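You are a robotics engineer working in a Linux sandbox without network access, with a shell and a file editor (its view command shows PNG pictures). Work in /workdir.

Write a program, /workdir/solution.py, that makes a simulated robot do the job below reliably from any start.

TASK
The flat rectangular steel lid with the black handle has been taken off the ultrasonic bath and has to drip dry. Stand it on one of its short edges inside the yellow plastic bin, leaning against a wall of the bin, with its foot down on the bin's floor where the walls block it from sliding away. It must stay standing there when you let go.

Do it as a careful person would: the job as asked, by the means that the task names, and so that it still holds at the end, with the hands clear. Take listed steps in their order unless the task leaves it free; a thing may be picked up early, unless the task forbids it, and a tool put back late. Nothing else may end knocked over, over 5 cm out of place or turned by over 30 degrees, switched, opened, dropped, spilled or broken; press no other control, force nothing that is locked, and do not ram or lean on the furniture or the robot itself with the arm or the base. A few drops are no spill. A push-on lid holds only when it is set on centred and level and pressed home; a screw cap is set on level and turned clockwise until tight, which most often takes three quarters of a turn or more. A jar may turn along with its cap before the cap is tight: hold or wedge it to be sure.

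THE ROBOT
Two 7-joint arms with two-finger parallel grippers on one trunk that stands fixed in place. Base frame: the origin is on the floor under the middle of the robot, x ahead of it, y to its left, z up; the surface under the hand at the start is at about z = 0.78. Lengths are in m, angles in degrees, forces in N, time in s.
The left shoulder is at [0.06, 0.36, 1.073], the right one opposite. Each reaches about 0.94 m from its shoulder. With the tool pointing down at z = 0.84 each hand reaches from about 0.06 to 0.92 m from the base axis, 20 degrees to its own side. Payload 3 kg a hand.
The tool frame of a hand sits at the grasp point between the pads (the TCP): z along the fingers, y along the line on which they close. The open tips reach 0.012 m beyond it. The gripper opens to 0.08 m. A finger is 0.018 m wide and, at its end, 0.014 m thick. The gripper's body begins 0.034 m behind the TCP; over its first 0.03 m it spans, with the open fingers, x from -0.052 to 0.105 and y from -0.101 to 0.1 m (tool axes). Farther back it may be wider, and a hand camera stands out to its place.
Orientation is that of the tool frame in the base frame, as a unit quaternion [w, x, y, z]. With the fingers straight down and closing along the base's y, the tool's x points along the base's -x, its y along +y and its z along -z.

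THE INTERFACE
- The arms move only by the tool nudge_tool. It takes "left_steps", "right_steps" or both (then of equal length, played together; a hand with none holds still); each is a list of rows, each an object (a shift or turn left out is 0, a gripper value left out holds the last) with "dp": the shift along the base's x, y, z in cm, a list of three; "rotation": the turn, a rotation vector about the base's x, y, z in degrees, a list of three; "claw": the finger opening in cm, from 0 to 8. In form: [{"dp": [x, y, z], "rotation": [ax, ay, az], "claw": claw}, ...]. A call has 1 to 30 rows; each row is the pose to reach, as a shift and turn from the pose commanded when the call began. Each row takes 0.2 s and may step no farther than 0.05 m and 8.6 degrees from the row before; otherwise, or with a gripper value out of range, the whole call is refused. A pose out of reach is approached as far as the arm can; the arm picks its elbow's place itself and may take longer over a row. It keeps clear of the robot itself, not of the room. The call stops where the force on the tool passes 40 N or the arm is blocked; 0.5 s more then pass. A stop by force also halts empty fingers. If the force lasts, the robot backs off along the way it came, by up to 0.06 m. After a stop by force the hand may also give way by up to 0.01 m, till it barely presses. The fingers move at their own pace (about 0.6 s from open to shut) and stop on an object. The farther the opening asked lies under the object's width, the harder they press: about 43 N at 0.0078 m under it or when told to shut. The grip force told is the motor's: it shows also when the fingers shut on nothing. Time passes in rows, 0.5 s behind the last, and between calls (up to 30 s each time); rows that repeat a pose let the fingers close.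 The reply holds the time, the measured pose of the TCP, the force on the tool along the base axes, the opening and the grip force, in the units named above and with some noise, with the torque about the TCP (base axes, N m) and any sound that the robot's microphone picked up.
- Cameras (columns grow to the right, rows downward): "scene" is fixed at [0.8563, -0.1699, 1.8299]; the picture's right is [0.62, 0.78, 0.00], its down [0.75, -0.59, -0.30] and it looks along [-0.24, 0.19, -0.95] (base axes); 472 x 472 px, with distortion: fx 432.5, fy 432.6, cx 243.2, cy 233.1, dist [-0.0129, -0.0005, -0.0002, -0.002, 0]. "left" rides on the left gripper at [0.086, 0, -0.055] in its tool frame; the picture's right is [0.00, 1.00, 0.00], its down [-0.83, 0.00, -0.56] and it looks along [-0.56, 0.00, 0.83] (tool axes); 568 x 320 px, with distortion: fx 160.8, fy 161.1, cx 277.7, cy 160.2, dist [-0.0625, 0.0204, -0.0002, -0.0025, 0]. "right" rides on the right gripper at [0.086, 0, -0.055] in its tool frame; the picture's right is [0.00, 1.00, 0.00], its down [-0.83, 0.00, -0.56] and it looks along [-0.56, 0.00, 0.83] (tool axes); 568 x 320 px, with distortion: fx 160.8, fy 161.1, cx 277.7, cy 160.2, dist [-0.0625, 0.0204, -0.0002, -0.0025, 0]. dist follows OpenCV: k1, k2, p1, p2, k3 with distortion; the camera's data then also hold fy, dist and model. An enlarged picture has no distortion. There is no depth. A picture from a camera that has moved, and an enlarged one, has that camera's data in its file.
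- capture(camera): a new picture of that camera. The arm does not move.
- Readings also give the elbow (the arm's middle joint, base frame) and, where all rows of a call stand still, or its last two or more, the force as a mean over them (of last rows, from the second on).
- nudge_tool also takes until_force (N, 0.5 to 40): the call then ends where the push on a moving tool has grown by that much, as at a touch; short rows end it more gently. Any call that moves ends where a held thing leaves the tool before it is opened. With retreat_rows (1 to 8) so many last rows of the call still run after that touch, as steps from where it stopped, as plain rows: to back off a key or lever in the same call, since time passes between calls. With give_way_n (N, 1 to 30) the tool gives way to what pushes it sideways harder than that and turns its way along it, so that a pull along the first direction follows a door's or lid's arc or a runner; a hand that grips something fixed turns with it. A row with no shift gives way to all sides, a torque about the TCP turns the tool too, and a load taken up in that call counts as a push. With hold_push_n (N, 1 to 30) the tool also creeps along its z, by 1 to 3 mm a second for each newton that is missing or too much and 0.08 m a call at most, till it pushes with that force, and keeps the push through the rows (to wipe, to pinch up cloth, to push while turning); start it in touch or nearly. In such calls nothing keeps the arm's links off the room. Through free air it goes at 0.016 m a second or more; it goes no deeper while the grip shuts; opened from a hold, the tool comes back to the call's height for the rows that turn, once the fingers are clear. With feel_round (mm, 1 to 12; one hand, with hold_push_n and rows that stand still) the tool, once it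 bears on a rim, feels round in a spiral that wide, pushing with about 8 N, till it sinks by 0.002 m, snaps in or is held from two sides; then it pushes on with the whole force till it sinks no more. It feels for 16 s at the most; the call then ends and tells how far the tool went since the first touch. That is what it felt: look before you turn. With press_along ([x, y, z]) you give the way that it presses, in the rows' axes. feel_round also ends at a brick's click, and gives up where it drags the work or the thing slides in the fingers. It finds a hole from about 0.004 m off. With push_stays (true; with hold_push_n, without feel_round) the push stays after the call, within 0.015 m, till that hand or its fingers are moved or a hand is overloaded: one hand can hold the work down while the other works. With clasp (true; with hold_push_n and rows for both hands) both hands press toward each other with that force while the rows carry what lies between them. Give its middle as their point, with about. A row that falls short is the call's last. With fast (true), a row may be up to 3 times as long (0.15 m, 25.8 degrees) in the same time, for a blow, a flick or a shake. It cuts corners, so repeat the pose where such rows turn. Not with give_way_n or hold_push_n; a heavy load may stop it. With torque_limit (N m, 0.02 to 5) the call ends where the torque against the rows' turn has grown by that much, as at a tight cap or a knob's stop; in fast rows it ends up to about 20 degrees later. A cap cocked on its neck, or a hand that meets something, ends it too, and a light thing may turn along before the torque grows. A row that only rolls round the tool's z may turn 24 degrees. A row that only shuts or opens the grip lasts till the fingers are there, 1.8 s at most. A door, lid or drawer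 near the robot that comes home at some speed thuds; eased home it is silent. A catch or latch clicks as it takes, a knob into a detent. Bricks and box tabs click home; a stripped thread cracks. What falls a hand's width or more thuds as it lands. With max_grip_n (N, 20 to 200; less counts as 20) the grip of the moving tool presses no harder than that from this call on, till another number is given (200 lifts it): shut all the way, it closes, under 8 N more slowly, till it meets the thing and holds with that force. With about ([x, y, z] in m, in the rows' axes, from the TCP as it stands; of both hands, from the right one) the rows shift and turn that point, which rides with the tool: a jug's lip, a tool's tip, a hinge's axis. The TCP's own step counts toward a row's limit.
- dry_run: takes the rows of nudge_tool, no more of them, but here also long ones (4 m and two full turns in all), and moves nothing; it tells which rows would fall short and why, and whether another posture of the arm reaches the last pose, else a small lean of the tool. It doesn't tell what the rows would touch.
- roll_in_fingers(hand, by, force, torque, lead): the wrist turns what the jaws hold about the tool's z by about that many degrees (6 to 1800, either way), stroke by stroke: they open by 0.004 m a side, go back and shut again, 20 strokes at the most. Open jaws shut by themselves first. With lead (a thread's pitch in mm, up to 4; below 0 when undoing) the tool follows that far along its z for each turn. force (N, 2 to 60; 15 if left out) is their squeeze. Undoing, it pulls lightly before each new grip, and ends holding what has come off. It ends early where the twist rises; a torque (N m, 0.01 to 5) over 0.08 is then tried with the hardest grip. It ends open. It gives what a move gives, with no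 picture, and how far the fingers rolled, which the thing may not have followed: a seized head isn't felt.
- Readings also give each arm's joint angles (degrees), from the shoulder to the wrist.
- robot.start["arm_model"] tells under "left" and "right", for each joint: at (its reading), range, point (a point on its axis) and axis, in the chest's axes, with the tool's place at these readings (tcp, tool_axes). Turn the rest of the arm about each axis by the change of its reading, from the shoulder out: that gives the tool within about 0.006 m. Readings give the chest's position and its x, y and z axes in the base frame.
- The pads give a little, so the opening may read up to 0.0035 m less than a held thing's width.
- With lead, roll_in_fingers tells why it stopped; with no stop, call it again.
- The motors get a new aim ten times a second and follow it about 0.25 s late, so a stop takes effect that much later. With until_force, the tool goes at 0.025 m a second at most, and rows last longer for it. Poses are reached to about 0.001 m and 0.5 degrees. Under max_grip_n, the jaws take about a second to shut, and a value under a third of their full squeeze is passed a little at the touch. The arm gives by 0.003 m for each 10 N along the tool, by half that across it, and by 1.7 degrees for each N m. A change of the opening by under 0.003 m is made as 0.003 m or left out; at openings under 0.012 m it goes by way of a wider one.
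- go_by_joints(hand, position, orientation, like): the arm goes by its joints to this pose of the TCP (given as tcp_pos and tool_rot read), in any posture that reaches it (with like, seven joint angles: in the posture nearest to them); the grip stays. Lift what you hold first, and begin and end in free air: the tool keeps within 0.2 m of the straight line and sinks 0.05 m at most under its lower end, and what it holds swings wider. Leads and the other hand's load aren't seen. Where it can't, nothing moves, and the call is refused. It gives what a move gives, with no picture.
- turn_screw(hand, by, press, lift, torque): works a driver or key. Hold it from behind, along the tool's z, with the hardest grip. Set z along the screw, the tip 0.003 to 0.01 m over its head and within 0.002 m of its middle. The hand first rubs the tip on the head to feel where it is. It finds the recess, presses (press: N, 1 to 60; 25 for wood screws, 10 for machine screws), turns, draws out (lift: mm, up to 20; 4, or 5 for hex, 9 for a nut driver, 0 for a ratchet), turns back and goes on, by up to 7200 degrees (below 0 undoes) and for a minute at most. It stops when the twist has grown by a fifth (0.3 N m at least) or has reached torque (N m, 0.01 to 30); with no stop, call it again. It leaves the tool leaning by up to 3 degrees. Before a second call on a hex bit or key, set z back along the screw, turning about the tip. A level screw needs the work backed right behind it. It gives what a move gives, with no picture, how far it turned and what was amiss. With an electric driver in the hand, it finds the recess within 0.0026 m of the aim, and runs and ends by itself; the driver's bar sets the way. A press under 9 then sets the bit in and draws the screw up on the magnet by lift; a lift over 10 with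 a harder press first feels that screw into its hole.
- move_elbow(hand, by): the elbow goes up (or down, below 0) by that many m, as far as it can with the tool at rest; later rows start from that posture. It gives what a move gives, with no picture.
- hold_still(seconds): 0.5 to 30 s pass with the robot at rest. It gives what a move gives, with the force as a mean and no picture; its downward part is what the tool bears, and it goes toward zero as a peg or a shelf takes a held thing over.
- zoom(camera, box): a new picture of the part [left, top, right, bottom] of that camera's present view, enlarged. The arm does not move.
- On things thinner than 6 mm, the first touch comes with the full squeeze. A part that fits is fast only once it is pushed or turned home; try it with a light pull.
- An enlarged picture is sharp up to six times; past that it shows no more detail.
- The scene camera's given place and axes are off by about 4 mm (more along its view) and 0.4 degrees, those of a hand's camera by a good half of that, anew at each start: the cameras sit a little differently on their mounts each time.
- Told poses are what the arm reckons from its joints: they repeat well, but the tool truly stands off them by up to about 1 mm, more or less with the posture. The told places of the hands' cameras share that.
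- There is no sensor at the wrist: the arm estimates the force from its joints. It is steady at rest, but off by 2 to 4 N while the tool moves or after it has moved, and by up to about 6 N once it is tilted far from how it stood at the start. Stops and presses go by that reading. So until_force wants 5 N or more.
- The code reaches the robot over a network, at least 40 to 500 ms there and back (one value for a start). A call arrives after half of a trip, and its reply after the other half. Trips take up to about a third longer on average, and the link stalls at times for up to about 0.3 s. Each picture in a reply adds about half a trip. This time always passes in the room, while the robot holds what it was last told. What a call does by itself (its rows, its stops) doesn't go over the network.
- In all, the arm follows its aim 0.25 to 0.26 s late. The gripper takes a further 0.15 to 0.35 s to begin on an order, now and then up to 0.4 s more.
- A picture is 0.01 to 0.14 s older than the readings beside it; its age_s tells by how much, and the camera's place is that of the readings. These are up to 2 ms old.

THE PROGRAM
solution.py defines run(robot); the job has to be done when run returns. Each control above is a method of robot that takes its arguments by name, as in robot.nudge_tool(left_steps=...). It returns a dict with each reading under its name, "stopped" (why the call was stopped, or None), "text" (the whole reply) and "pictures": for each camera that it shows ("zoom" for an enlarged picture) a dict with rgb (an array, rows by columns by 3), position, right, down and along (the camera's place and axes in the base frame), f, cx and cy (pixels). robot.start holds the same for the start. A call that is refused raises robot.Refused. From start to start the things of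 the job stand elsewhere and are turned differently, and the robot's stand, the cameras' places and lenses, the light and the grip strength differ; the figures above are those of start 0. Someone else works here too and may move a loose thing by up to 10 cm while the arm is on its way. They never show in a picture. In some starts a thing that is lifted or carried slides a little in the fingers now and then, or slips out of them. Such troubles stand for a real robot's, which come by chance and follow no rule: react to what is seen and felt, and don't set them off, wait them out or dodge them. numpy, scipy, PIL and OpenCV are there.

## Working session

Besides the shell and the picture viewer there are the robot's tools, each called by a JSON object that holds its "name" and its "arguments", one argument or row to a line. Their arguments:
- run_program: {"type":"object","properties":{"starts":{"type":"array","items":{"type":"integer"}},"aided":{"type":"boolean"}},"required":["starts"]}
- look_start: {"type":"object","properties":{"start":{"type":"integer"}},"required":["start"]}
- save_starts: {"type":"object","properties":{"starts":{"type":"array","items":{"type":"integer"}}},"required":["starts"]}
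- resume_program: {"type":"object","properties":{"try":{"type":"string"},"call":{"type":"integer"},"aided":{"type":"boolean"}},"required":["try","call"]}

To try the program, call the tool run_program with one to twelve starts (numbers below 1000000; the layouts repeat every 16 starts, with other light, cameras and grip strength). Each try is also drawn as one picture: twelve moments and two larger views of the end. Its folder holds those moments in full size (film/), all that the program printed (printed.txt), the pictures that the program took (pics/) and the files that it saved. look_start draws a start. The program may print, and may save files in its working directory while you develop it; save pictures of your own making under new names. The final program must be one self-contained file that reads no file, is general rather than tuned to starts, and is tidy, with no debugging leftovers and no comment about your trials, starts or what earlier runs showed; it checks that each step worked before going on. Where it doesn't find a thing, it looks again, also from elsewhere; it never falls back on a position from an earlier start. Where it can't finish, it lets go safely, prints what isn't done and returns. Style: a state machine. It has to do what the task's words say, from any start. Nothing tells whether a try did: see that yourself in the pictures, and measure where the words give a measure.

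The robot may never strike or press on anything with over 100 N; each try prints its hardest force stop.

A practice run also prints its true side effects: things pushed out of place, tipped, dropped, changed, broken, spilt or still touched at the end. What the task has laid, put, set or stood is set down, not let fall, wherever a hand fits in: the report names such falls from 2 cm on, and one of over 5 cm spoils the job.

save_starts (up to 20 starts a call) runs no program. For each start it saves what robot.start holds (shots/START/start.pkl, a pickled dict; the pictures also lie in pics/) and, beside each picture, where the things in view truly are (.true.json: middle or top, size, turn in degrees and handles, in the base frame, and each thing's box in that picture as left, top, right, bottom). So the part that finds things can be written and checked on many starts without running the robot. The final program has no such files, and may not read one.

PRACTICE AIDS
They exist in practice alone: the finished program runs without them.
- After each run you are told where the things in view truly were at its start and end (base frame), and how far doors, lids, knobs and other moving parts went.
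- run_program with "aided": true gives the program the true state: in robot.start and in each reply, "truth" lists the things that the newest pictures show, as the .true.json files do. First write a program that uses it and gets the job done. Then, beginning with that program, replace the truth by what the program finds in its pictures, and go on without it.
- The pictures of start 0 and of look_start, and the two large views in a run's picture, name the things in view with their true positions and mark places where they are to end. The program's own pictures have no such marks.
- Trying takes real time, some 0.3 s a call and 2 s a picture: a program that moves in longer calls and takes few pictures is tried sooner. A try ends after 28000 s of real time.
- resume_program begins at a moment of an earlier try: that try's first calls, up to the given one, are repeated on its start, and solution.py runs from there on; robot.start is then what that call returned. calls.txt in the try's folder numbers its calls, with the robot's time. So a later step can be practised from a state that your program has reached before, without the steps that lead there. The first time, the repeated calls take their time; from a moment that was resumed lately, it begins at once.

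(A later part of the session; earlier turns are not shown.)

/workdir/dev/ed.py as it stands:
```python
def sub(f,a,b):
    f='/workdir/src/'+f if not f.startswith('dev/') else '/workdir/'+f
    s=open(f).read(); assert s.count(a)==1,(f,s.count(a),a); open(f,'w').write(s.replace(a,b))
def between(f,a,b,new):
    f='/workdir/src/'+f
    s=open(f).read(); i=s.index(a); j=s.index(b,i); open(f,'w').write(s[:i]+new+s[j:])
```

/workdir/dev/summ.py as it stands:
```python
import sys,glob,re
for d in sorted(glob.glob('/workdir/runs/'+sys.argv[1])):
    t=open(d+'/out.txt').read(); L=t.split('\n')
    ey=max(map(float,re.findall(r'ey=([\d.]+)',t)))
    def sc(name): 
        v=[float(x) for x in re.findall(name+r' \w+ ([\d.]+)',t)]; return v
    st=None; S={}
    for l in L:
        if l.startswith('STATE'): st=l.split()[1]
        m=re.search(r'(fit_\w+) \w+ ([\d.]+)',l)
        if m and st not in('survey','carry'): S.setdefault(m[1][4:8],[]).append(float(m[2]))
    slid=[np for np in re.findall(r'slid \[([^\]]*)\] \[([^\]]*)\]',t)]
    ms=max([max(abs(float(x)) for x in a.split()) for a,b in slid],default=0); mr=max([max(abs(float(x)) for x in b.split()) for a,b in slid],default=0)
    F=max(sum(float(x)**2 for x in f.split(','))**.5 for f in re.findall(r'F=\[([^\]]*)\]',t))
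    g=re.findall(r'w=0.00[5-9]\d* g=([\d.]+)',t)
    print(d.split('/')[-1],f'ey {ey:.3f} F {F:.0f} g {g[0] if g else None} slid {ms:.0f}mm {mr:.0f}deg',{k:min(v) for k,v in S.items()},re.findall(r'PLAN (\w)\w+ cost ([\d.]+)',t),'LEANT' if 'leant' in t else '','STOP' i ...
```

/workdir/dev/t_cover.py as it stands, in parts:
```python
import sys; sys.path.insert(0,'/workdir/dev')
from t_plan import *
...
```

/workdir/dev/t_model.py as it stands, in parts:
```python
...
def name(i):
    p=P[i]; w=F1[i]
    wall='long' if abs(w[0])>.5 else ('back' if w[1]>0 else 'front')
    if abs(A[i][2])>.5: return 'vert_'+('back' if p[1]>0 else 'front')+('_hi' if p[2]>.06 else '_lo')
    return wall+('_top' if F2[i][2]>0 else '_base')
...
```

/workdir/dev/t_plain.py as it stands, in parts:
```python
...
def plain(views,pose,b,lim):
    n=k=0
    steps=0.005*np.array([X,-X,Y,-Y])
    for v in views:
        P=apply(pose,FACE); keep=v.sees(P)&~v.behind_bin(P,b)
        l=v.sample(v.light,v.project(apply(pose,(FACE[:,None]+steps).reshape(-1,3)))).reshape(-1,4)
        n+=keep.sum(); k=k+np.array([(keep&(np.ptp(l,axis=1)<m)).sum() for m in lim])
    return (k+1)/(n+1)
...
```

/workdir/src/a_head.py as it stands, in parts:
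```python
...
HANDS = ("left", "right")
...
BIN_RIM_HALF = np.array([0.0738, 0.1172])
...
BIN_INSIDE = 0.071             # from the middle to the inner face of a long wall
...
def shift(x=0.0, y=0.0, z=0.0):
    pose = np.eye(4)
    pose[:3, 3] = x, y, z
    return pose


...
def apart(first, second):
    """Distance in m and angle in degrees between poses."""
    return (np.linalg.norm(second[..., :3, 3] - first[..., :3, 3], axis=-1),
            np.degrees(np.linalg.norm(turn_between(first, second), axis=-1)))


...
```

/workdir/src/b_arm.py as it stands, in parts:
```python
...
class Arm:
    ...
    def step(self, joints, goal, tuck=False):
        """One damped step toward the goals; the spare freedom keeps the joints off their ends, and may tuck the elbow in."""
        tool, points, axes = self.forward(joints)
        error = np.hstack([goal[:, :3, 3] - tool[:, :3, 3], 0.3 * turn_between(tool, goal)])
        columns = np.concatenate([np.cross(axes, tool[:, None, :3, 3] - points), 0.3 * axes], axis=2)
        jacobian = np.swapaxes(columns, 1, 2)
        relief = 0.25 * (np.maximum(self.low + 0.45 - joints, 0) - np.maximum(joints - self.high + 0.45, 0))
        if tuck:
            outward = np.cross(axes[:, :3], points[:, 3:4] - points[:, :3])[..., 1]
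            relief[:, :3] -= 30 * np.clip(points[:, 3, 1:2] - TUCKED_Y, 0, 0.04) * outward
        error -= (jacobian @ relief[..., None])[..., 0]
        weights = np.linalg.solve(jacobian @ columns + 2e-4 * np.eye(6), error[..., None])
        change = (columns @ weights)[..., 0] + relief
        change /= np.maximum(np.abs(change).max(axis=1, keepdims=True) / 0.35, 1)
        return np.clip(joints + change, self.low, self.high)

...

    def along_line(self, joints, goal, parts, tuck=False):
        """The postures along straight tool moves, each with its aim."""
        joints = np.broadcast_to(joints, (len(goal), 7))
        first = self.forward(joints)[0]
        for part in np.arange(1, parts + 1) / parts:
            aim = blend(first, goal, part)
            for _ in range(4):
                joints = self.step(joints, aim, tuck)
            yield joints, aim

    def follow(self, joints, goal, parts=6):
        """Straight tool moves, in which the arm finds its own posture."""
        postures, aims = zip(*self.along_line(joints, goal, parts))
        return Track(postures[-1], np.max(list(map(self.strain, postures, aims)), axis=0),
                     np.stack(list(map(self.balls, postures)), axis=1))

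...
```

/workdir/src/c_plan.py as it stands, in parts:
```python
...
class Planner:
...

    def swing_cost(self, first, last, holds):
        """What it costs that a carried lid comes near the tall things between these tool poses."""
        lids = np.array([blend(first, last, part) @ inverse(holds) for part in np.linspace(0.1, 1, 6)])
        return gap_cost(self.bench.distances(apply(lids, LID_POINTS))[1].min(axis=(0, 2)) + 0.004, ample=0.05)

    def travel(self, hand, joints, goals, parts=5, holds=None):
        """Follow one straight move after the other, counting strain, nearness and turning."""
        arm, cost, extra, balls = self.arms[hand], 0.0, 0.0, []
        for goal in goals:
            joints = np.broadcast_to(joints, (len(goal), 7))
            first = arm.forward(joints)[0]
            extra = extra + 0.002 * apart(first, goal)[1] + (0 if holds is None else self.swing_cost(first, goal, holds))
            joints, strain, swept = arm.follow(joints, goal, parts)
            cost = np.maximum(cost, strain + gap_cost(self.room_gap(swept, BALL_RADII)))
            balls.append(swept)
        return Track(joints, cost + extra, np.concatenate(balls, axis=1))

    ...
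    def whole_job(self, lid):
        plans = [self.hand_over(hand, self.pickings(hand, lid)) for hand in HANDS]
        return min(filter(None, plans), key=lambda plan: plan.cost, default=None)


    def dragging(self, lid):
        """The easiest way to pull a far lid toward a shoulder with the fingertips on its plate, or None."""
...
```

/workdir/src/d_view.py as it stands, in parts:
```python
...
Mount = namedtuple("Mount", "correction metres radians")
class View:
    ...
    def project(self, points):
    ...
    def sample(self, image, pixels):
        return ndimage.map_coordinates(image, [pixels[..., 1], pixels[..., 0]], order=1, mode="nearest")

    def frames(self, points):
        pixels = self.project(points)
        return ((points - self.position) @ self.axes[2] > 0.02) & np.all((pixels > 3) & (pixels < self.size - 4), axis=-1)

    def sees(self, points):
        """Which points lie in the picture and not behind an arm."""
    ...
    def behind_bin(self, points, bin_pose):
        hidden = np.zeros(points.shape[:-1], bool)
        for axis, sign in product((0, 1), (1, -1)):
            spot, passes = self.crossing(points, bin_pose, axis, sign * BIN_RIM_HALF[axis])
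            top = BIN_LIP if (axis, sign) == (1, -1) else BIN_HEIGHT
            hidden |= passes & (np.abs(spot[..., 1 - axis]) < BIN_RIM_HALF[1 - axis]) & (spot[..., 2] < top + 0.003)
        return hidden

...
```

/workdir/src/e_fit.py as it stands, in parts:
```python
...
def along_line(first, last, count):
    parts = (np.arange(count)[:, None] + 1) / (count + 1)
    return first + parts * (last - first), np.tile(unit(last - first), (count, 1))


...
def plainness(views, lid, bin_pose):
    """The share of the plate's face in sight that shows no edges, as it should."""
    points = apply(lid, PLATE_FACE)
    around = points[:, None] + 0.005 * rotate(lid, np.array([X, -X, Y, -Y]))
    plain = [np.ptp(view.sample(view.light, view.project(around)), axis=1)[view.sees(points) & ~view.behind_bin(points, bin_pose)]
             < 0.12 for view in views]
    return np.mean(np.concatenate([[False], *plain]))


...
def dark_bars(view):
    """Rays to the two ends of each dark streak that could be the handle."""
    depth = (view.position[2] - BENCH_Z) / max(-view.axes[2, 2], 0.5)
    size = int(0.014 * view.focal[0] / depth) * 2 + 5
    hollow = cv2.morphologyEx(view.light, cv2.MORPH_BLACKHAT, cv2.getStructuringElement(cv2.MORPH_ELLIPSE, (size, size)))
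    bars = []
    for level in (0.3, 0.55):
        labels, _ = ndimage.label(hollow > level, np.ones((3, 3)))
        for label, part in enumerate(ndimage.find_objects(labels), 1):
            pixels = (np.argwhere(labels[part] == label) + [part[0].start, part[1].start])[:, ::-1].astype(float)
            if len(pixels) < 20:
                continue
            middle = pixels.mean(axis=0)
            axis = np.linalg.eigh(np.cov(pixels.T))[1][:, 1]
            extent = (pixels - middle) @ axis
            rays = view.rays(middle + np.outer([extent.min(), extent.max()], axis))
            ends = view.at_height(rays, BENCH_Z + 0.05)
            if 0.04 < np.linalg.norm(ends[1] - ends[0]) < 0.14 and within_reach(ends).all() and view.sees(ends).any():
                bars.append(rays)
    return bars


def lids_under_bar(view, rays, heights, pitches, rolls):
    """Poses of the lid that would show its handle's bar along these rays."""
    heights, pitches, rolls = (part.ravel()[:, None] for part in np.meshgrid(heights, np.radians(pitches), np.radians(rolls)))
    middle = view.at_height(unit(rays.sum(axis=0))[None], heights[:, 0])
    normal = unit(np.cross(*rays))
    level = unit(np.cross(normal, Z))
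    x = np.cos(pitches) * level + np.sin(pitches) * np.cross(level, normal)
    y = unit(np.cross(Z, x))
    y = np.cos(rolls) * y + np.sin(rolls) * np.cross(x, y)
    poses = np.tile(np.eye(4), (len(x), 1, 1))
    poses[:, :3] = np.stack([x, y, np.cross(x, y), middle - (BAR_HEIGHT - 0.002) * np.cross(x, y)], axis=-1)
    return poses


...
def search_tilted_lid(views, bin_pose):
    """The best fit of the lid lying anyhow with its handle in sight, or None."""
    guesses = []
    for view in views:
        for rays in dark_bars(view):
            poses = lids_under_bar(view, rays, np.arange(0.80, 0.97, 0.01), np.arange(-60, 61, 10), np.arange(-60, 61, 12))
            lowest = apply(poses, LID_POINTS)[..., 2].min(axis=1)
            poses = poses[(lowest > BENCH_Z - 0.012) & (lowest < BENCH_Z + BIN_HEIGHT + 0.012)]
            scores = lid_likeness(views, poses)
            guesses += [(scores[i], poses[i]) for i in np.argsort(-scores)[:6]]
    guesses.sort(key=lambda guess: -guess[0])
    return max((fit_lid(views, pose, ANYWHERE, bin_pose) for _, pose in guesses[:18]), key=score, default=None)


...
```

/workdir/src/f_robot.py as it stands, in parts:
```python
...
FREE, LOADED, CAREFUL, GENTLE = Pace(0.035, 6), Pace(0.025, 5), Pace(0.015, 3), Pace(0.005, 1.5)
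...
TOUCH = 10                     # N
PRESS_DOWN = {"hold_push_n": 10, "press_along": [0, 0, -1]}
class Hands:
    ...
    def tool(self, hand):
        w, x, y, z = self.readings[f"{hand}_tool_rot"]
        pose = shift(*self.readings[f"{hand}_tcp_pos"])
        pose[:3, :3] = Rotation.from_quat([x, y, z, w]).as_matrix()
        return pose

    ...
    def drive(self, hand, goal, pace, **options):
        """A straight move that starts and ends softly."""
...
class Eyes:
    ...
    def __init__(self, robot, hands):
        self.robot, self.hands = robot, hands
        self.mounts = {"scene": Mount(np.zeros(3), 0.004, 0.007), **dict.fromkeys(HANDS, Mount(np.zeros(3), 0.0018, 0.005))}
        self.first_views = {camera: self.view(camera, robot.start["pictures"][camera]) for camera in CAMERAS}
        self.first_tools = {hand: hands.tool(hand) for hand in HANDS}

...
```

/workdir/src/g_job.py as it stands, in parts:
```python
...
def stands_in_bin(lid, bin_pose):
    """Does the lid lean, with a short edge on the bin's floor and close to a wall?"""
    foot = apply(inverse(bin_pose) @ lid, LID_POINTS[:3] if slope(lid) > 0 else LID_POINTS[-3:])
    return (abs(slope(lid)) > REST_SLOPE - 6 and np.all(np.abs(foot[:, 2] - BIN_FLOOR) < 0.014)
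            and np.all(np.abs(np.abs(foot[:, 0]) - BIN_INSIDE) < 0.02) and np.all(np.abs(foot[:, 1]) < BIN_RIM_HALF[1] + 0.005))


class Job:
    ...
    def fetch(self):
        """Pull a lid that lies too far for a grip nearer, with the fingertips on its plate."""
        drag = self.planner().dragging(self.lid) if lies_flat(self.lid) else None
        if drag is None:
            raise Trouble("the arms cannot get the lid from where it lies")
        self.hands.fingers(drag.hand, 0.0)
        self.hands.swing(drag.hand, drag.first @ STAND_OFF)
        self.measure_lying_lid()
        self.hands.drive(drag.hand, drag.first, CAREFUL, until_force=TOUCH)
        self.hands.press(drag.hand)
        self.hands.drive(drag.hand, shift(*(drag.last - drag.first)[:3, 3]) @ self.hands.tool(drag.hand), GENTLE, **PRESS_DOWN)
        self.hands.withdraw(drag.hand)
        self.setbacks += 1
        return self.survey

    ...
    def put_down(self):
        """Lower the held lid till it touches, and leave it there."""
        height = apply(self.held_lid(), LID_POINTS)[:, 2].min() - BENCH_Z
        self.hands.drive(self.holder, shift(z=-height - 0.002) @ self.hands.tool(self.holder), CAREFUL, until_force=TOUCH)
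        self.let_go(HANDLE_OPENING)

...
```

{"name": "run_program", "arguments": {
  "starts": [53,54,59,60,63,55,58,61,62,57],
  "aided": true
}}

```text
start 53: the program ran to its end; ended at 85 s after 62 calls; force stops 0; side effects: none; picture: runs/017_start53/film.png
truly, at the start (base frame, m): bath lid middle [0.766, 0.263, 0.796], turned -26.0 degrees; parts bin middle [0.865, -0.022, 0.842], turned 106.0 degrees
truly, at the end (base frame, m): bath lid middle [0.855, -0.001, 0.882], turned -74.0 degrees; parts bin middle [0.865, -0.022, 0.842], turned 106.0 degrees; valve spring middle [0.722, -0.279, 0.805], turned -90.0 degrees; valve spring middle [0.722, -0.321, 0.805], turned -50.0 degrees; valve spring middle [0.722, -0.363, 0.805], turned -10.0 degrees; valve spring middle [0.722, -0.405, 0.805], turned 30.0 degrees
truly, parts that move: measure button slides from 0 (shut) to 4 (open) mm: -0 at the start, -0 to -0 on the way, -0 at the end; tester probe slides from 0 (shut) to 110 (open) mm: 0 at the start, 0 to 0 on the way, 0 at the end; air valve lever turns from 0 (shut) to 90 (open) degrees: 0 at the start, 0 to 0 on the way, 0 at the end; rinse water lever turns from 0 (shut) to 80 (open) degrees: 0 at the start, 0 to 0 on the way, 0 at the end; air pressure selector turns from -45 (shut) to 45 (open) degrees: 45 at the start, 45 to 45 on the way, 45 at the end
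Done: the lid stands in the bin.

start 54: the program ran to its end; ended at 87 s after 62 calls; force stops 0; side effects: none; picture: runs/017_start54/film.png
truly, at the start (base frame, m): bath lid middle [0.707, 0.297, 0.796], turned -3.0 degrees; parts bin middle [0.732, 0.05, 0.842], turned 107.0 degrees; valve spring middle [0.672, -0.227, 0.805], turned -90.0 degrees; engine valve middle [0.73, -0.227, 0.835], turned -90.0 degrees; valve spring middle [0.672, -0.269, 0.805], turned -50.0 degrees; engine valve middle [0.73, -0.269, 0.835], turned -90.0 degrees; valve spring middle [0.672, -0.311, 0.805], turned -10.0 degrees; engine valve middle [0.73, -0.311, 0.835], turned -90.0 degrees; valve spring middle [0.672, -0.353, 0.805], turned 30.0 degrees; engine valve middle [0.73, -0.353, 0.835], turned -90.0 degrees; long steel tray middle [0.7, -0.327, 0.791], turned -90.0 degrees
truly, at the end (base frame, m): bath lid middle [0.74, 0.029, 0.882], turned -73.0 degrees; parts bin middle [0.732, 0.051, 0.842], turned 107.0 degrees; valve spring middle [0.672, -0.269, 0.805], turned -50.0 degrees; valve spring middle [0.672, -0.311, 0.805], turned -10.0 degrees; valve spring middle [0.672, -0.227, 0.805], turned -90.0 degrees; valve spring middle [0.672, -0.353, 0.805], turned 30.0 degrees; engine valve middle [0.73, -0.269, 0.835], turned -90.0 degrees; engine valve middle [0.73, -0.311, 0.835], turned -90.0 degrees; engine valve middle [0.73, -0.227, 0.835], turned -90.0 degrees; engine valve middle [0.73, -0.353, 0.835], turned -90.0 degrees; long steel tray middle [0.7, -0.327, 0.791], turned -90.0 degrees
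truly, parts that move: measure button slides from 0 (shut) to 4 (open) mm: -0 at the start, -0 to -0 on the way, -0 at the end; tester probe slides from 0 (shut) to 110 (open) mm: 0 at the start, 0 to 0 on the way, 0 at the end; air valve lever turns from 0 (shut) to 90 (open) degrees: 0 at the start, 0 to 0 on the way, 0 at the end; rinse water lever turns from 0 (shut) to 80 (open) degrees: 0 at the start, 0 to 0 on the way, 0 at the end; blow-off hood turns from 0 (shut) to 105 (open) degrees: -0 at the start, -0 to -0 on the way, -0 at the end; air pressure selector turns from -45 (shut) to 45 (open) degrees: 45 at the start, 45 to 45 on the way, 45 at the end
Done: the lid stands in the bin.

start 59: the program ran to its end; ended at 94 s after 85 calls; force stops 0; side effects: none; picture: runs/017_start59/film.png
truly, at the start (base frame, m): bath lid middle [0.803, 0.274, 0.796], turned -60.0 degrees; parts bin middle [0.924, -0.033, 0.842], turned -132.0 degrees; valve spring middle [0.772, -0.279, 0.805], turned -90.0 degrees; valve spring middle [0.772, -0.321, 0.805], turned -50.0 degrees; engine valve middle [0.83, -0.279, 0.835], turned -90.0 degrees; valve spring middle [0.772, -0.363, 0.805], turned -10.0 degrees; engine valve middle [0.83, -0.321, 0.835], turned -90.0 degrees; valve spring middle [0.772, -0.405, 0.805], turned 30.0 degrees; engine valve middle [0.83, -0.363, 0.835], turned -90.0 degrees
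truly, at the end (base frame, m): bath lid middle [0.908, -0.05, 0.882], turned -132.0 degrees; parts bin middle [0.924, -0.033, 0.842], turned -132.0 degrees
truly, parts that move: measure button slides from 0 (shut) to 4 (open) mm: -0 at the start, -0 to -0 on the way, -0 at the end; tester probe slides from 0 (shut) to 110 (open) mm: 0 at the start, 0 to 0 on the way, 0 at the end; air valve lever turns from 0 (shut) to 90 (open) degrees: 0 at the start, 0 to 0 on the way, 0 at the end; air pressure selector turns from -45 (shut) to 45 (open) degrees: 45 at the start, 45 to 45 on the way, 45 at the end; blow-off hood turns from 0 (shut) to 105 (open) degrees: -0 at the start, -0 to -0 on the way, -0 at the end; blow-off stop button slides from 0 (shut) to 4 (open) mm: -0 at the start, -0 to -0 on the way, -0 at the end; blow-off start button slides from 0 (shut) to 4 (open) mm: -0 at the start, -0 to -0 on the way, -0 at the end
Setback in lift: the left hand did not arrive: stopped in row 6 (left hand): the held thin | Done: the lid stands in the bin.

start 60: the program ran to its end; ended at 70 s after 62 calls; force stops 0; side effects: none; picture: runs/017_start60/film.png
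truly, at the start (base frame, m): bath lid middle [0.739, 0.288, 0.796], turned 3.0 degrees; parts bin middle [0.759, 0.036, 0.842], turned 128.0 degrees; valve spring middle [0.722, -0.306, 0.805], turned -90.0 degrees; engine valve middle [0.78, -0.306, 0.835], turned -90.0 degrees; valve spring middle [0.722, -0.348, 0.805], turned -50.0 degrees
truly, at the end (base frame, m): bath lid middle [0.742, 0.051, 0.882], turned -52.0 degrees; parts bin middle [0.759, 0.036, 0.842], turned 128.0 degrees; valve spring middle [0.722, -0.306, 0.805], turned -90.0 degrees; valve spring middle [0.722, -0.348, 0.805], turned -50.0 degrees; valve spring middle [0.722, -0.39, 0.805], turned -10.0 degrees; valve spring middle [0.722, -0.432, 0.805], turned 30.0 degrees
truly, parts that move: tester probe slides from 0 (shut) to 110 (open) mm: 0 at the start, 0 to 0 on the way, 0 at the end; rinse water lever turns from 0 (shut) to 80 (open) degrees: 0 at the start, 0 to 0 on the way, 0 at the end; air valve lever turns from 0 (shut) to 90 (open) degrees: 0 at the start, 0 to 0 on the way, 0 at the end; measure button slides from 0 (shut) to 4 (open) mm: -0 at the start, -0 to -0 on the way, -0 at the end
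Done: the lid stands in the bin.

start 63: the program ran to its end; ended at 95 s after 82 calls; force stops 0; side effects: none; picture: runs/017_start63/film.png
truly, at the start (base frame, m): bath lid middle [0.801, 0.275, 0.796], turned 31.0 degrees; parts bin middle [0.881, -0.017, 0.842], turned -81.0 degrees; lab beaker middle [0.83, 0.52, 0.827], turned -90.0 degrees; valve spring middle [0.772, -0.229, 0.805], turned -90.0 degrees
truly, at the end (base frame, m): bath lid middle [0.883, -0.04, 0.882], turned 99.0 degrees; parts bin middle [0.881, -0.017, 0.842], turned -81.0 degrees
truly, parts that move: measure button slides from 0 (shut) to 4 (open) mm: -0 at the start, -0 to -0 on the way, -0 at the end; tester probe slides from 0 (shut) to 110 (open) mm: 0 at the start, 0 to 0 on the way, 0 at the end; air valve lever turns from 0 (shut) to 90 (open) degrees: 0 at the start, 0 to 0 on the way, 0 at the end; blow-off hood turns from 0 (shut) to 105 (open) degrees: -0 at the start, -0 to -0 on the way, -0 at the end; air pressure selector turns from -45 (shut) to 45 (open) degrees: 45 at the start, 45 to 45 on the way, 45 at the end; blow-off stop button slides from 0 (shut) to 4 (open) mm: -0 at the start, -0 to -0 on the way, -0 at the end; blow-off start button slides from 0 (shut) to 4 (open) mm: -0 at the start, -0 to -0 on the way, -0 at the end
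Setback in grasp: the lid is no longer where it lay | Done: the lid stands in the bin.

start 55: the program ran to its end; ended at 77 s after 62 calls; force stops 0; side effects: none; picture: runs/017_start55/film.png
truly, at the start (base frame, m): bath lid middle [0.874, 0.094, 0.796], turned 10.0 degrees; parts bin middle [0.802, -0.139, 0.842], turned 92.0 degrees; valve spring middle [0.684, -0.38, 0.805], turned -90.0 degrees; valve spring middle [0.684, -0.422, 0.805], turned -50.0 degrees; engine valve middle [0.742, -0.38, 0.835], turned -90.0 degrees; valve spring middle [0.684, -0.464, 0.805], turned -10.0 degrees; engine valve middle [0.742, -0.422, 0.835], turned -90.0 degrees
truly, at the end (base frame, m): bath lid middle [0.799, -0.117, 0.882], turned -88.0 degrees; parts bin middle [0.802, -0.139, 0.842], turned 92.0 degrees; valve spring middle [0.684, -0.38, 0.805], turned -90.0 degrees; valve spring middle [0.684, -0.422, 0.805], turned -50.0 degrees; engine valve middle [0.742, -0.38, 0.835], turned -90.0 degrees; valve spring middle [0.684, -0.464, 0.805], turned -10.0 degrees
truly, parts that move: measure button slides from 0 (shut) to 4 (open) mm: -0 at the start, -0 to -0 on the way, -0 at the end; air valve lever turns from 0 (shut) to 90 (open) degrees: 0 at the start, 0 to 0 on the way, 0 at the end; air pressure selector turns from -45 (shut) to 45 (open) degrees: 45 at the start, 45 to 45 on the way, 45 at the end; tester probe slides from 0 (shut) to 110 (open) mm: 0 at the start, 0 to 0 on the way, 0 at the end; blow-off hood turns from 0 (shut) to 105 (open) degrees: -0 at the start, -0 to -0 on the way, -0 at the end
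Done: the lid stands in the bin.

start 58: the program ran to its end; ended at 157 s after 94 calls; force stops 0; side effects: none; picture: runs/017_start58/film.png
truly, at the start (base frame, m): bath lid middle [0.881, 0.151, 0.796], turned -53.0 degrees; parts bin middle [0.775, -0.167, 0.842], turned 175.0 degrees; valve spring middle [0.772, -0.391, 0.805], turned -90.0 degrees; valve spring middle [0.772, -0.433, 0.805], turned -50.0 degrees; engine valve middle [0.83, -0.391, 0.835], turned -90.0 degrees; valve spring middle [0.772, -0.475, 0.805], turned -10.0 degrees; engine valve middle [0.83, -0.433, 0.835], turned -90.0 degrees
truly, at the end (base frame, m): bath lid middle [0.753, -0.164, 0.882], turned -5.0 degrees; parts bin middle [0.776, -0.167, 0.842], turned 175.0 degrees
truly, parts that move: air valve lever turns from 0 (shut) to 90 (open) degrees: 0 at the start, 0 to 0 on the way, 0 at the end; tester probe slides from 0 (shut) to 110 (open) mm: 0 at the start, 0 to 0 on the way, 0 at the end; air pressure selector turns from -45 (shut) to 45 (open) degrees: 45 at the start, 45 to 45 on the way, 45 at the end; measure button slides from 0 (shut) to 4 (open) mm: -0 at the start, -0 to -0 on the way, -0 at the end
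Setback in grasp: the lid is no longer where it lay | Done: the lid stands in the bin.

start 61: the program ran to its end; ended at 82 s after 61 calls; force stops 0; side effects: none; picture: runs/017_start61/film.png
truly, at the start (base frame, m): bath lid middle [0.791, 0.061, 0.796], turned -4.0 degrees; parts bin middle [0.833, -0.168, 0.842], turned 76.0 degrees
truly, at the end (base frame, m): bath lid middle [0.826, -0.188, 0.882], turned 77.0 degrees; parts bin middle [0.833, -0.167, 0.842], turned 77.0 degrees; valve spring middle [0.744, -0.38, 0.805], turned -90.0 degrees
truly, parts that move: air pressure selector turns from -45 (shut) to 45 (open) degrees: 45 at the start, 45 to 45 on the way, 45 at the end; air valve lever turns from 0 (shut) to 90 (open) degrees: 0 at the start, 0 to 0 on the way, 0 at the end; tester probe slides from 0 (shut) to 110 (open) mm: 0 at the start, 0 to 0 on the way, 0 at the end; measure button slides from 0 (shut) to 4 (open) mm: -0 at the start, -0 to -0 on the way, -0 at the end; blow-off stop button slides from 0 (shut) to 4 (open) mm: -0 at the start, -0 to -0 on the way, -0 at the end; blow-off start button slides from 0 (shut) to 4 (open) mm: -0 at the start, -0 to -0 on the way, -0 at the end
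Done: the lid stands in the bin.

start 62: the program ran to its end; ended at 104 s after 77 calls; force stops 0; side effects: none; picture: runs/017_start62/film.png
truly, at the start (base frame, m): bath lid middle [0.724, 0.26, 0.796], turned -125.0 degrees; parts bin middle [0.812, -0.071, 0.842], turned 143.0 degrees; valve spring middle [0.722, -0.309, 0.805], turned -90.0 degrees; valve spring middle [0.722, -0.351, 0.805], turned -50.0 degrees; engine valve middle [0.78, -0.309, 0.835], turned -90.0 degrees; engine valve middle [0.78, -0.351, 0.835], turned -90.0 degrees; valve spring middle [0.722, -0.393, 0.805], turned -10.0 degrees; engine valve middle [0.78, -0.393, 0.835], turned -90.0 degrees; valve spring middle [0.722, -0.435, 0.805], turned 30.0 degrees; long steel tray middle [0.75, -0.409, 0.791], turned -90.0 degrees
truly, at the end (base frame, m): bath lid middle [0.792, -0.06, 0.882], turned 143.0 degrees; parts bin middle [0.812, -0.071, 0.842], turned 143.0 degrees; valve spring middle [0.722, -0.309, 0.805], turned -90.0 degrees; valve spring middle [0.722, -0.351, 0.805], turned -50.0 degrees; valve spring middle [0.722, -0.393, 0.805], turned -10.0 degrees; valve spring middle [0.722, -0.435, 0.805], turned 30.0 degrees
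truly, parts that move: tester probe slides from 0 (shut) to 110 (open) mm: 0 at the start, 0 to 0 on the way, 0 at the end; air valve lever turns from 0 (shut) to 90 (open) degrees: 0 at the start, 0 to 0 on the way, 0 at the end; air pressure selector turns from -45 (shut) to 45 (open) degrees: 45 at the start, 45 to 45 on the way, 45 at the end
Setback in grasp: the lid is no longer where it lay | Done: the lid stands in the bin.

start 57: the program ran to its end; ended at 68 s after 61 calls; force stops 0; side effects: none; picture: runs/017_start57/film.png
truly, at the start (base frame, m): bath lid middle [0.677, 0.088, 0.796], turned -4.0 degrees; parts bin middle [0.755, -0.162, 0.842], turned 170.0 degrees; valve spring middle [0.672, -0.349, 0.805], turned -90.0 degrees; valve spring middle [0.672, -0.391, 0.805], turned -50.0 degrees; tester probe middle [0.977, 0.33, 1.089], slid to 0.0 (shut 0.0, open 0.11)
truly, at the end (base frame, m): bath lid middle [0.734, -0.159, 0.882], turned -10.0 degrees; parts bin middle [0.757, -0.162, 0.842], turned 170.0 degrees; valve spring middle [0.672, -0.349, 0.805], turned -90.0 degrees; valve spring middle [0.672, -0.391, 0.805], turned -50.0 degrees; valve spring middle [0.672, -0.433, 0.805], turned -10.0 degrees; engine valve middle [0.73, -0.349, 0.835], turned -90.0 degrees; engine valve middle [0.73, -0.391, 0.835], turned -90.0 degrees; valve spring middle [0.672, -0.475, 0.805], turned 30.0 degrees; engine valve middle [0.73, -0.433, 0.835], turned -90.0 degrees
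truly, parts that move: tester probe slides from 0 (shut) to 110 (open) mm: 0 at the start, 0 to 0 on the way, 0 at the end; air pressure selector turns from -45 (shut) to 45 (open) degrees: 45 at the start, 45 to 45 on the way, 45 at the end; air valve lever turns from 0 (shut) to 90 (open) degrees: 0 at the start, 0 to 0 on the way, 0 at the end; measure button slides from 0 (shut) to 4 (open) mm: -0 at the start, -0 to -0 on the way, -0 at the end; blow-off hood turns from 0 (shut) to 105 (open) degrees: -0 at the start, -0 to -0 on the way, -0 at the end; blow-off stop button slides from 0 (shut) to 4 (open) mm: -0 at the start, -0 to -0 on the way, -0 at the end; blow-off start button slides from 0 (shut) to 4 (open) mm: -0 at the start, -0 to -0 on the way, -0 at the end
Done: the lid stands in the bin.
```

```bash
cd /workdir; python dev/summ.py '017_*'; grep -v '^    #' runs/017_start58/out.txt | cut -c1-200 | head -80
```

```text
017_start53 ey 0.351 F 5 g 31.3 slid 7mm 1deg {'lyin': 0.76, 'held': 0.8, 'bin': 0.8, 'lid': 0.86} [('l', '3.72')]   
017_start54 ey 0.358 F 5 g 26.8 slid 3mm 1deg {'lyin': 0.84, 'held': 0.84, 'bin': 0.8, 'lid': 0.84} [('l', '5.36')]   
017_start55 ey 0.347 F 5 g 40.6 slid 3mm 1deg {'lyin': 0.83, 'held': 0.79, 'bin': 0.8, 'lid': 0.85} [('l', '3.78')]   
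017_start57 ey 0.336 F 6 g 28.0 slid 6mm 6deg {'lyin': 0.86, 'held': 0.81, 'bin': 0.84, 'lid': 0.8} [('l', '1.43')]   
017_start58 ey 0.332 F 13 g 30.7 slid 4mm 3deg {'lyin': 0.36, 'held': 0.82, 'bin': 0.85, 'lid': 0.82} [('l', '4.09'), ('l', '3.01')]   FETCH
017_start59 ey 0.340 F 4 g 32.6 slid 6mm 3deg {'lyin': 0.84, 'held': 0.77, 'bin': 0.82, 'lid': 0.79} [('l', '2.73'), ('l', '2.64')]   
017_start60 ey 0.358 F 4 g 30.9 slid 7mm 2deg {'lyin': 0.83, 'held': 0.72, 'bin': 0.82, 'lid': 0.81} [('l', '4.22')]   
017_start61 ey 0.340 F 4 g 36.0 slid 4mm 1deg {'lyin': 0.87, 'held': 0.81, 'bin': 0.73, 'lid': 0.82} [('l', '3.01')]   
017_start62 ey 0.339 F 4 g 28.8 slid 4mm 1deg {'lyin': 0.49, 'held': 0.83, 'bin': 0.81, 'lid': 0.87} [('l', '2.28'), ('l', '2.16')]   
017_start63 ey 0.339 F 4 g 36.6 slid 3mm 1deg {'lyin': 0.41, 'held': 0.77, 'bin': 0.84, 'lid': 0.86} [('l', '3.39'), ('l', '3.25')]   
STATE survey
  #1 go_by_joints t=2.0 left n=0 p=[0.5025, 0.3491, 1.1888] F=[0.3, -0.8, -0.2] w=0.08 g=0.0 q=[-26, -23, 22, 123, 9, 79, -5] like [0, 0, 0, 0, 0, 0, 0] ey=0.308 
  #2 go_by_joints t=3.8 right n=0 p=[0.4984, -0.2793, 1.1625] F=[1.5, 0.1, 0.4] w=0.08 g=0.0 q=[6, -20, 4, 126, 1, 75, 9] like [0, 0, 0, 0, 0, 0, 0]  
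STATE choose
  PLAN left cost 4.09 gripz [-0.41, 0.0, -0.91] meet [0.76, 0.21, 0.99] yaw -140 pinch [0.112, 0.065] dir [-0.71, -0.71] edge 0.676 cpu 1.8
STATE grasp
  #9 nudge_tool t=13.5 left n=2 p=[0.5028, 0.3484, 1.1889] F=[1.2, 0.4, -1.6] w=0.0323 g=0.1 q=[-26, -23, 23, 123, 9, 79, -5]  ey=0.308 
  #10 go_by_joints t=17.0 left n=0 p=[0.8679, 0.1763, 0.8694] F=[0.5, -0.2, -1.9] w=0.0323 g=0.1 q=[7, 59, 6, 63, 16, 42, -54] like [-1, 0, 1, 0, -2, 0, 1] ey=0.314 
Setback in grasp: the lid is no longer where it lay
STATE recover
  #14 hold_still t=21.3   
  #15 nudge_tool t=23.5 left n=6 p=[0.8505, 0.1988, 0.9332] F=[1.6, 0.9, -1.1] w=0.0323 g=0.0 q=[4, 48, 7, 72, 17, 44, -56]  ey=0.328 
  #16 nudge_tool t=25.7 left n=6 p=[0.8504, 0.199, 1.08] F=[0.1, 1.8, 0.7] w=0.0323 g=0.0 q=[4, 41, 6, 63, 14, 60, -50]  ey=0.330 
  #17 go_by_joints t=28.8 left n=0 p=[0.5027, 0.3482, 1.1891] F=[0.6, 1.8, -1.6] w=0.0323 g=0.2 q=[-26, -23, 23, 123, 9, 79, -5] like [0, 0, 0, 0, 0, 0, 0] ey=0.308 
STATE survey
STATE choose
STATE fetch
  #24 nudge_tool t=36.3 left n=2 p=[0.5029, 0.3483, 1.1891] F=[0.2, 2.2, -2.1] w=0.0 g=22.0 q=[-26, -23, 23, 123, 9, 79, -5]  ey=0.308 
  #25 go_by_joints t=39.5 left n=0 p=[0.8151, 0.1594, 0.8712] F=[2.0, 0.9, -1.5] w=0.0 g=22.5 q=[11, 48, 4, 80, -4, 37, 0] like [0, 0, 0, 0, 0, 0, 0] ey=0.297 
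  #29 nudge_tool t=45.4 left n=6 p=[0.833, 0.1549, 0.804] F=[0.5, 0.4, -0.7] w=0.0 g=22.4 q=[12, 59, 4, 71, -4, 35, 0]  ey=0.290 
  #30 nudge_tool t=47.6 left n=6 p=[0.8339, 0.1543, 0.8003] F=[-2.9, 0.7, 9.4] w=0.0 g=22.4 q=[12, 60, 4, 70, -4, 35, 0]  ey=0.289 
  #31 nudge_tool t=52.4 left n=19 p=[0.7592, 0.2013, 0.8003] F=[4.7, -1.9, 12.4] w=0.0 g=22.1 q=[8, 46, 5, 98, -4, 21, -2]  ey=0.313 
  #32 nudge_tool t=54.6 left n=6 p=[0.7382, 0.2077, 0.8601] F=[0.5, 0.8, -1.4] w=0.0 g=22.5 q=[7, 36, 5, 105, -4, 24, -2]  ey=0.320 
  #33 nudge_tool t=57.2 left n=8 p=[0.7384, 0.2079, 1.0807] F=[0.1, 0.8, -1.6] w=0.0 g=22.6 q=[6, 18, 7, 98, -1, 50, -4]  ey=0.332 
  #34 go_by_joints t=59.5 left n=0 p=[0.5032, 0.3483, 1.189] F=[0.8, 1.8, -0.1] w=0.0 g=22.1 q=[-26, -23, 23, 123, 9, 79, -5] like [0, 0, 0, 0, 0, 0, 0] ey=0.308 
STATE survey
STATE choose
  PLAN left cost 3.01 gripz [-0.41, 0.0, -0.91] meet [0.76, 0.21, 0.99] yaw -140 pinch [0.112, 0.065] dir [-0.71, -0.71] edge 0.676 cpu 2.0
STATE grasp
  #41 nudge_tool t=68.4 left n=2 p=[0.5032, 0.3485, 1.1889] F=[0.6, 1.5, -0.5] w=0.032 g=0.0 q=[-26, -23, 23, 123, 9, 79, -5]  ey=0.308 
  #42 go_by_joints t=71.6 left n=0 p=[0.8369, 0.1678, 0.8689] F=[0.3, 2.0, 0.1] w=0.032 g=0.0 q=[6, 52, 8, 76, 17, 36, -55] like [0, 0, 1, 0, -1, 0, 0] ey=0.316 
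  #46 nudge_tool t=75.2 left n=2 p=[0.8338, 0.1664, 0.8691] F=[0.3, 4.2, 0.7] w=0.032 g=0.0 q=[6, 51, 8, 77, 17, 36, -55]  ey=0.316 
  #47 nudge_tool t=78.9 left n=6 p=[0.8505, 0.1436, 0.805] F=[1.7, 2.3, -1.5] w=0.032 g=0.2 q=[8, 63, 8, 65, 16, 35, -54]  ey=0.303 
  #51 nudge_tool t=83.1 left n=2 p=[0.8504, 0.1436, 0.8051] F=[0.4, 1.9, -1.3] w=0.0075 g=30.7 q=[8, 63, 8, 65, 16, 35, -54]  ey=0.303 
STATE lift
  #52 nudge_tool t=86.3 left n=11 p=[0.8499, 0.1464, 0.9496] F=[-0.9, 0.3, -3.0] w=0.0075 g=30.7 q=[8, 49, 8, 69, 14, 45, -50]  ey=0.309 
  #53 nudge_tool t=91.6 left n=21 p=[0.7648, 0.2169, 1.0121] F=[0.3, 0.6, -5.4] w=0.0075 g=31.5 q=[21, 38, -15, 73, 14, 75, 44]  ey=0.289 
STATE hand_over
  #54 nudge_tool t=93.3 right n=2 p=[0.4987, -0.2794, 1.1625] F=[1.5, 0.5, -0.9] w=0.055 g=0.2 q=[6, -20, 4, 126, 1, 75, 9]   
  #58 go_by_joints t=99.1 right n=0 p=[0.7173, 0.03, 1.0621] F=[0.4, 0.4, -0.8] w=0.055 g=0.0 q=[12, 33, 10, 90, 82, 59, -6] like [0, 0, 0, 0, 0, 0, 0]  
  #62 nudge_tool t=103.2 right n=2 p=[0.7181, 0.0292, 1.062] F=[1.1, 1.6, -1.6] w=0.055 g=0.1 q=[12, 33, 10, 90, 81, 59, -6]   
  #63 nudge_tool t=107.0 right n=6 p=[0.72, 0.0965, 1.0409] F=[0.3, 0.0, -0.8] w=0.055 g=0.1 q=[17, 40, 12, 82, 81, 53, -4]   
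  #64 nudge_tool t=109.4 right n=2 p=[0.72, 0.0962, 1.0408] F=[0.2, -0.2, -0.5] w=0.0059 g=31.2 q=[17, 40, 12, 82, 81, 53, -4]   
  #65 nudge_tool t=111.0 left n=2 p=[0.7645, 0.2171, 1.0121] F=[1.0, 1.0, -0.4] w=0.0315 g=0.0 q=[21, 38, -15, 73, 14, 75, 44]  ey=0.289 
  #66 nudge_tool t=113.2 left n=6 p=[0.7704, 0.2221, 1.0815] F=[-0.3, 1.1, -1.5] w=0.0315 g=0.1 q=[19, 38, -15, 62, 14, 85, 45]  ey=0.297 
  #67 go_by_joints t=116.3 left n=0 p=[0.5032, 0.3481, 1.1885] F=[-1.5, 2.2, -0.7] w=0.0315 g=0.1 q=[-26, -23, 23, 123, 9, 79, -5] like [0, 0, 0, 0, 0, 0, 0] ey=0.308 
STATE carry
  #71 nudge_tool t=122.5 right n=15 p=[0.6256, -0.2185, 1.0776] F=[1.0, -0.4, -2.2] w=0.0059 g=30.8 q=[4, -5, 6, 134, 105, 33, -5]   
STATE lower
  #75 nudge_tool t=126.6 right n=2 p=[0.6245, -0.2198, 1.0761] F=[1.8, 0.0, -2.2] w=0.0059 g=31.0 q=[4, -4, 6, 135, 104, 35, -6]   
  #79 nudge_tool t=134.7 right n=9 p=[0.6528, -0.2218, 0.9724] F=[0.4, 1.6, -2.8] w=0.0059 g=31.2 q=[3, 11, 5, 128, 104, 36, -8]   
  #83 nudge_tool t=139.8 right n=6 p=[0.6596, -0.2218, 0.9539] F=[-1.8, 1.1, 0.7] w=0.0059 g=31.2 q=[3, 14, 5, 127, 110, 37, -14]   
STATE release
  #87 nudge_tool t=144.1 right n=2 p=[0.6596, -0.2211, 0.953] F=[1.0, 0.2, -1.7] w=0.0547 g=0.0 q=[3, 14, 5, 127, 110, 36, -14]   
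  #88 nudge_tool t=146.3 right n=6 p=[0.6191, -0.2667, 0.9871] F=[2.8, 1.2, -0.8] w=0.0547 g=0.1 q=[0, 4, 3, 136, 103, 40, -10]   
  #89 nudge_tool t=148.1 right n=4 p=[0.6194, -0.2669, 1.0807] F=[0.9, 0.5, -1.5] w=0.0547 g=0.0 q=[0, -7, 3, 136, 91, 39, 7]   
  #90 go_by_joints t=151.3 right n=0 p=[0.4984, -0.2796, 1.1622] F=[-0.2, 0.9, -1.3] w=0.0547 g=0.0 q=[5, -20, 5, 126, 1, 75, 9] like [-1, 0, 1, 0, 0, 0, 0]  
STATE check
  #91 hold_still t=154.3   
Done: the lid stands in the bin.
```

View /workdir/runs/017_start60/film.png

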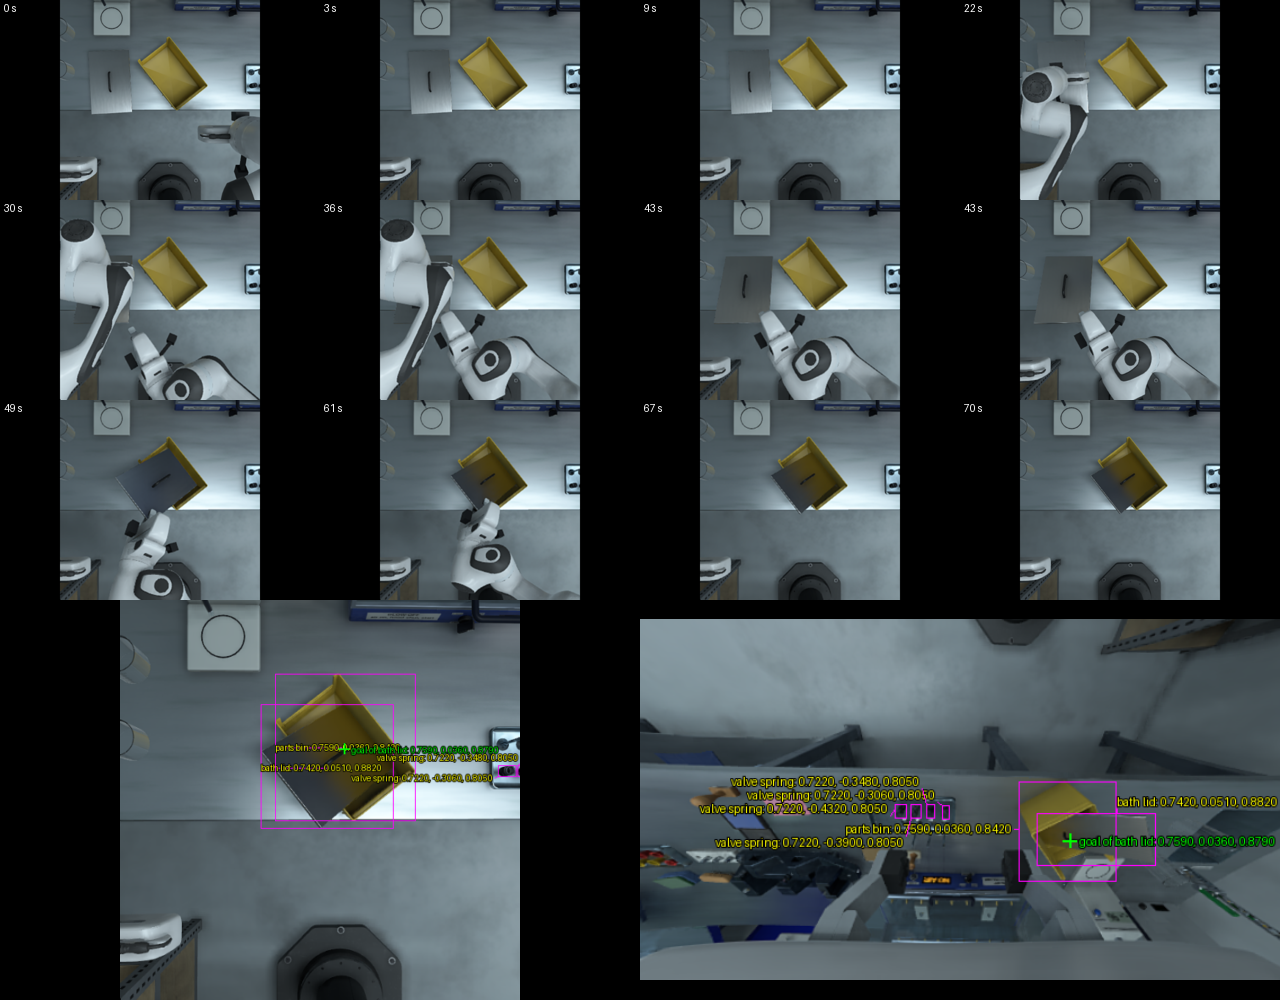

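```bash
cd /workdir; cp -r src src_v2; cat > /tmp/e.py <<'EOF'
import sys; sys.path.insert(0,'/workdir/dev')
from ed import *
sub('b_arm.py','''        """One damped step toward the goals; the spare freedom keeps the joints off their ends, and may tuck the elbow in."""''',
'''        """One damped step toward the goals.  The spare freedom eases the joints, and may tuck the elbow in."""''')
s=open('/workdir/src/b_arm.py').read().replace('def along_line(self','def postures(self').replace('self.along_line(','self.postures(')
s=s.replace('''        postures, aims = zip(*self.postures(joints, goal, parts))''','''        postures, aims = zip(*self.postures(joints, goal, parts))''')
open('/workdir/src/b_arm.py','w').write(s+'\n')
sub('c_plan.py','''            extra = extra + 0.002 * apart(first, goal)[1] + (0 if holds is None else self.swing_cost(first, goal, holds))
''','''            extra = extra + 0.002 * apart(first, goal)[1]
            if holds is not None:
                extra = extra + self.carry_cost(first, goal, holds)
''')
sub('c_plan.py','def swing_cost(','def carry_cost(')
sub('c_plan.py','''default=None)


    def dragging''','''default=None)

    def dragging''')
open('/workdir/src/c_plan.py','a').write('\n')
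sub('d_view.py','''        return ((points - self.position) @ self.axes[2] > 0.02) & np.all((pixels > 3) & (pixels < self.size - 4), axis=-1)
''','''        ahead = (points - self.position) @ self.axes[2] > 0.02
        return ahead & np.all((pixels > 3) & (pixels < self.size - 4), axis=-1)
''')
open('/workdir/src/d_view.py','a').write('\n')
sub('e_fit.py','''    plain = [np.ptp(view.sample(view.light, view.project(around)), axis=1)[view.sees(points) & ~view.behind_bin(points, bin_pose)]
             < 0.12 for view in views]
    return np.mean(np.concatenate([[False], *plain]))
''','''    plain = [False]
    for view in views:
        seen = view.sees(points) & ~view.behind_bin(points, bin_pose)
        plain.extend(np.ptp(view.sample(view.light, view.project(around)), axis=1)[seen] < 0.12)
    return np.mean(plain)
''')
sub('e_fit.py','''    hollow = cv2.morphologyEx(view.light, cv2.MORPH_BLACKHAT, cv2.getStructuringElement(cv2.MORPH_ELLIPSE, (size, size)))
''','''    disc = cv2.getStructuringElement(cv2.MORPH_ELLIPSE, (size, size))
    hollow = cv2.morphologyEx(view.light, cv2.MORPH_BLACKHAT, disc)
''')
sub('e_fit.py','''    heights, pitches, rolls = (part.ravel()[:, None] for part in np.meshgrid(heights, np.radians(pitches), np.radians(rolls)))
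''','''    grid = np.meshgrid(heights, np.radians(pitches), np.radians(rolls))
    heights, pitches, rolls = (part.ravel()[:, None] for part in grid)
''')
sub('e_fit.py','''            poses = lids_under_bar(view, rays, np.arange(0.80, 0.97, 0.01), np.arange(-60, 61, 10), np.arange(-60, 61, 12))
''','''            poses = lids_under_bar(view, rays, np.arange(0.80, 0.97, 0.01), range(-60, 61, 10), range(-60, 61, 12))
''')
sub('f_robot.py','''        self.mounts = {"scene": Mount(np.zeros(3), 0.004, 0.007), **dict.fromkeys(HANDS, Mount(np.zeros(3), 0.0018, 0.005))}
''','''        self.mounts = dict.fromkeys(HANDS, Mount(np.zeros(3), 0.0018, 0.005))
        self.mounts["scene"] = Mount(np.zeros(3), 0.004, 0.007)
''')
sub('g_job.py','''            and np.all(np.abs(np.abs(foot[:, 0]) - BIN_INSIDE) < 0.02) and np.all(np.abs(foot[:, 1]) < BIN_RIM_HALF[1] + 0.005))
''','''            and np.all(np.abs(np.abs(foot[:, 0]) - BIN_INSIDE) < 0.02)
            and np.all(np.abs(foot[:, 1]) < BIN_RIM_HALF[1] + 0.005))
''')
sub('g_job.py','''        self.hands.drive(drag.hand, shift(*(drag.last - drag.first)[:3, 3]) @ self.hands.tool(drag.hand), GENTLE, **PRESS_DOWN)
''','''        pull = shift(*(drag.last - drag.first)[:3, 3])
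        self.hands.drive(drag.hand, pull @ self.hands.tool(drag.hand), GENTLE, **PRESS_DOWN)
''')
sub('g_job.py','''        self.hands.drive(self.holder, shift(z=-height - 0.002) @ self.hands.tool(self.holder), CAREFUL, until_force=TOUCH)
''','''        goal = shift(z=-height - 0.002) @ self.hands.tool(self.holder)
        self.hands.drive(self.holder, goal, CAREFUL, until_force=TOUCH)
''')
EOF
python /tmp/e.py; cat src/*.py > /tmp/final.py; awk 'length>120{print FILENAME": "FNR": "length}' src/*.py
cat > dev/unused.py <<'EOF'
import ast,sys,re,collections
src=open(sys.argv[1]).read(); t=ast.parse(src)
loads=collections.Counter(n.id for n in ast.walk(t) if isinstance(n,ast.Name) and isinstance(n.ctx,ast.Load))
attrs=collections.Counter(n.attr for n in ast.walk(t) if isinstance(n,ast.Attribute) and isinstance(n.ctx,ast.Load))
for n in t.body:
    names=[]
    if isinstance(n,(ast.FunctionDef,ast.ClassDef)): names=[n.name]
    elif isinstance(n,ast.Assign): names=[x.id for tt in n.targets for x in ast.walk(tt) if isinstance(x,ast.Name)]
    elif isinstance(n,(ast.Import,ast.ImportFrom)): names=[(a.asname or a.name) for a in n.names]
    for x in names:
        if not loads[x]: print('unused global',x)
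    if isinstance(n,ast.ClassDef):
        for m in n.body:
            if isinstance(m,ast.FunctionDef) and not attrs[m.name] and not m.name.startswith('__'): print('unused method',n.name,m.name)
for n in ast.walk(t):
    if isinstance(n,ast.Attribute) and isinstance(n.ctx,ast.Store) and not attrs[n.attr]: print('unused attr',n.attr)
    if isinstance(n,ast.FunctionDef):
        st={x.id for x in ast.walk(n) if isinstance(x,ast.Name) and isinstance(x.ctx,ast.Store)}|{a.arg for a in n.args.args}
        ld={x.id for x in ast.walk(n) if isinstance(x,ast.Name) and isinstance(x.ctx,ast.Load)}
        for x in st-ld-{'_','self'}: print('unused local',n.name,x)
L=src.split('\n')
for i,l in enumerate(L):
    if l.startswith('# -----'):
        k=0
        while not L[i-1-k]: k+=1
        print('blank lines before section',k,l[-30:])
EOF
python dev/unused.py /tmp/final.py
```

```text
unused global run
blank lines before section 2 ------------------------ poses
blank lines before section 2 ------------------------- arms
blank lines before section 2 --------------------- planning
blank lines before section 2 --------------------- pictures
blank lines before section 2 -- finding the bin and the lid
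blank lines before section 2 --- the robot's hands and eyes
blank lines before section 2 ---------------------- the job
```

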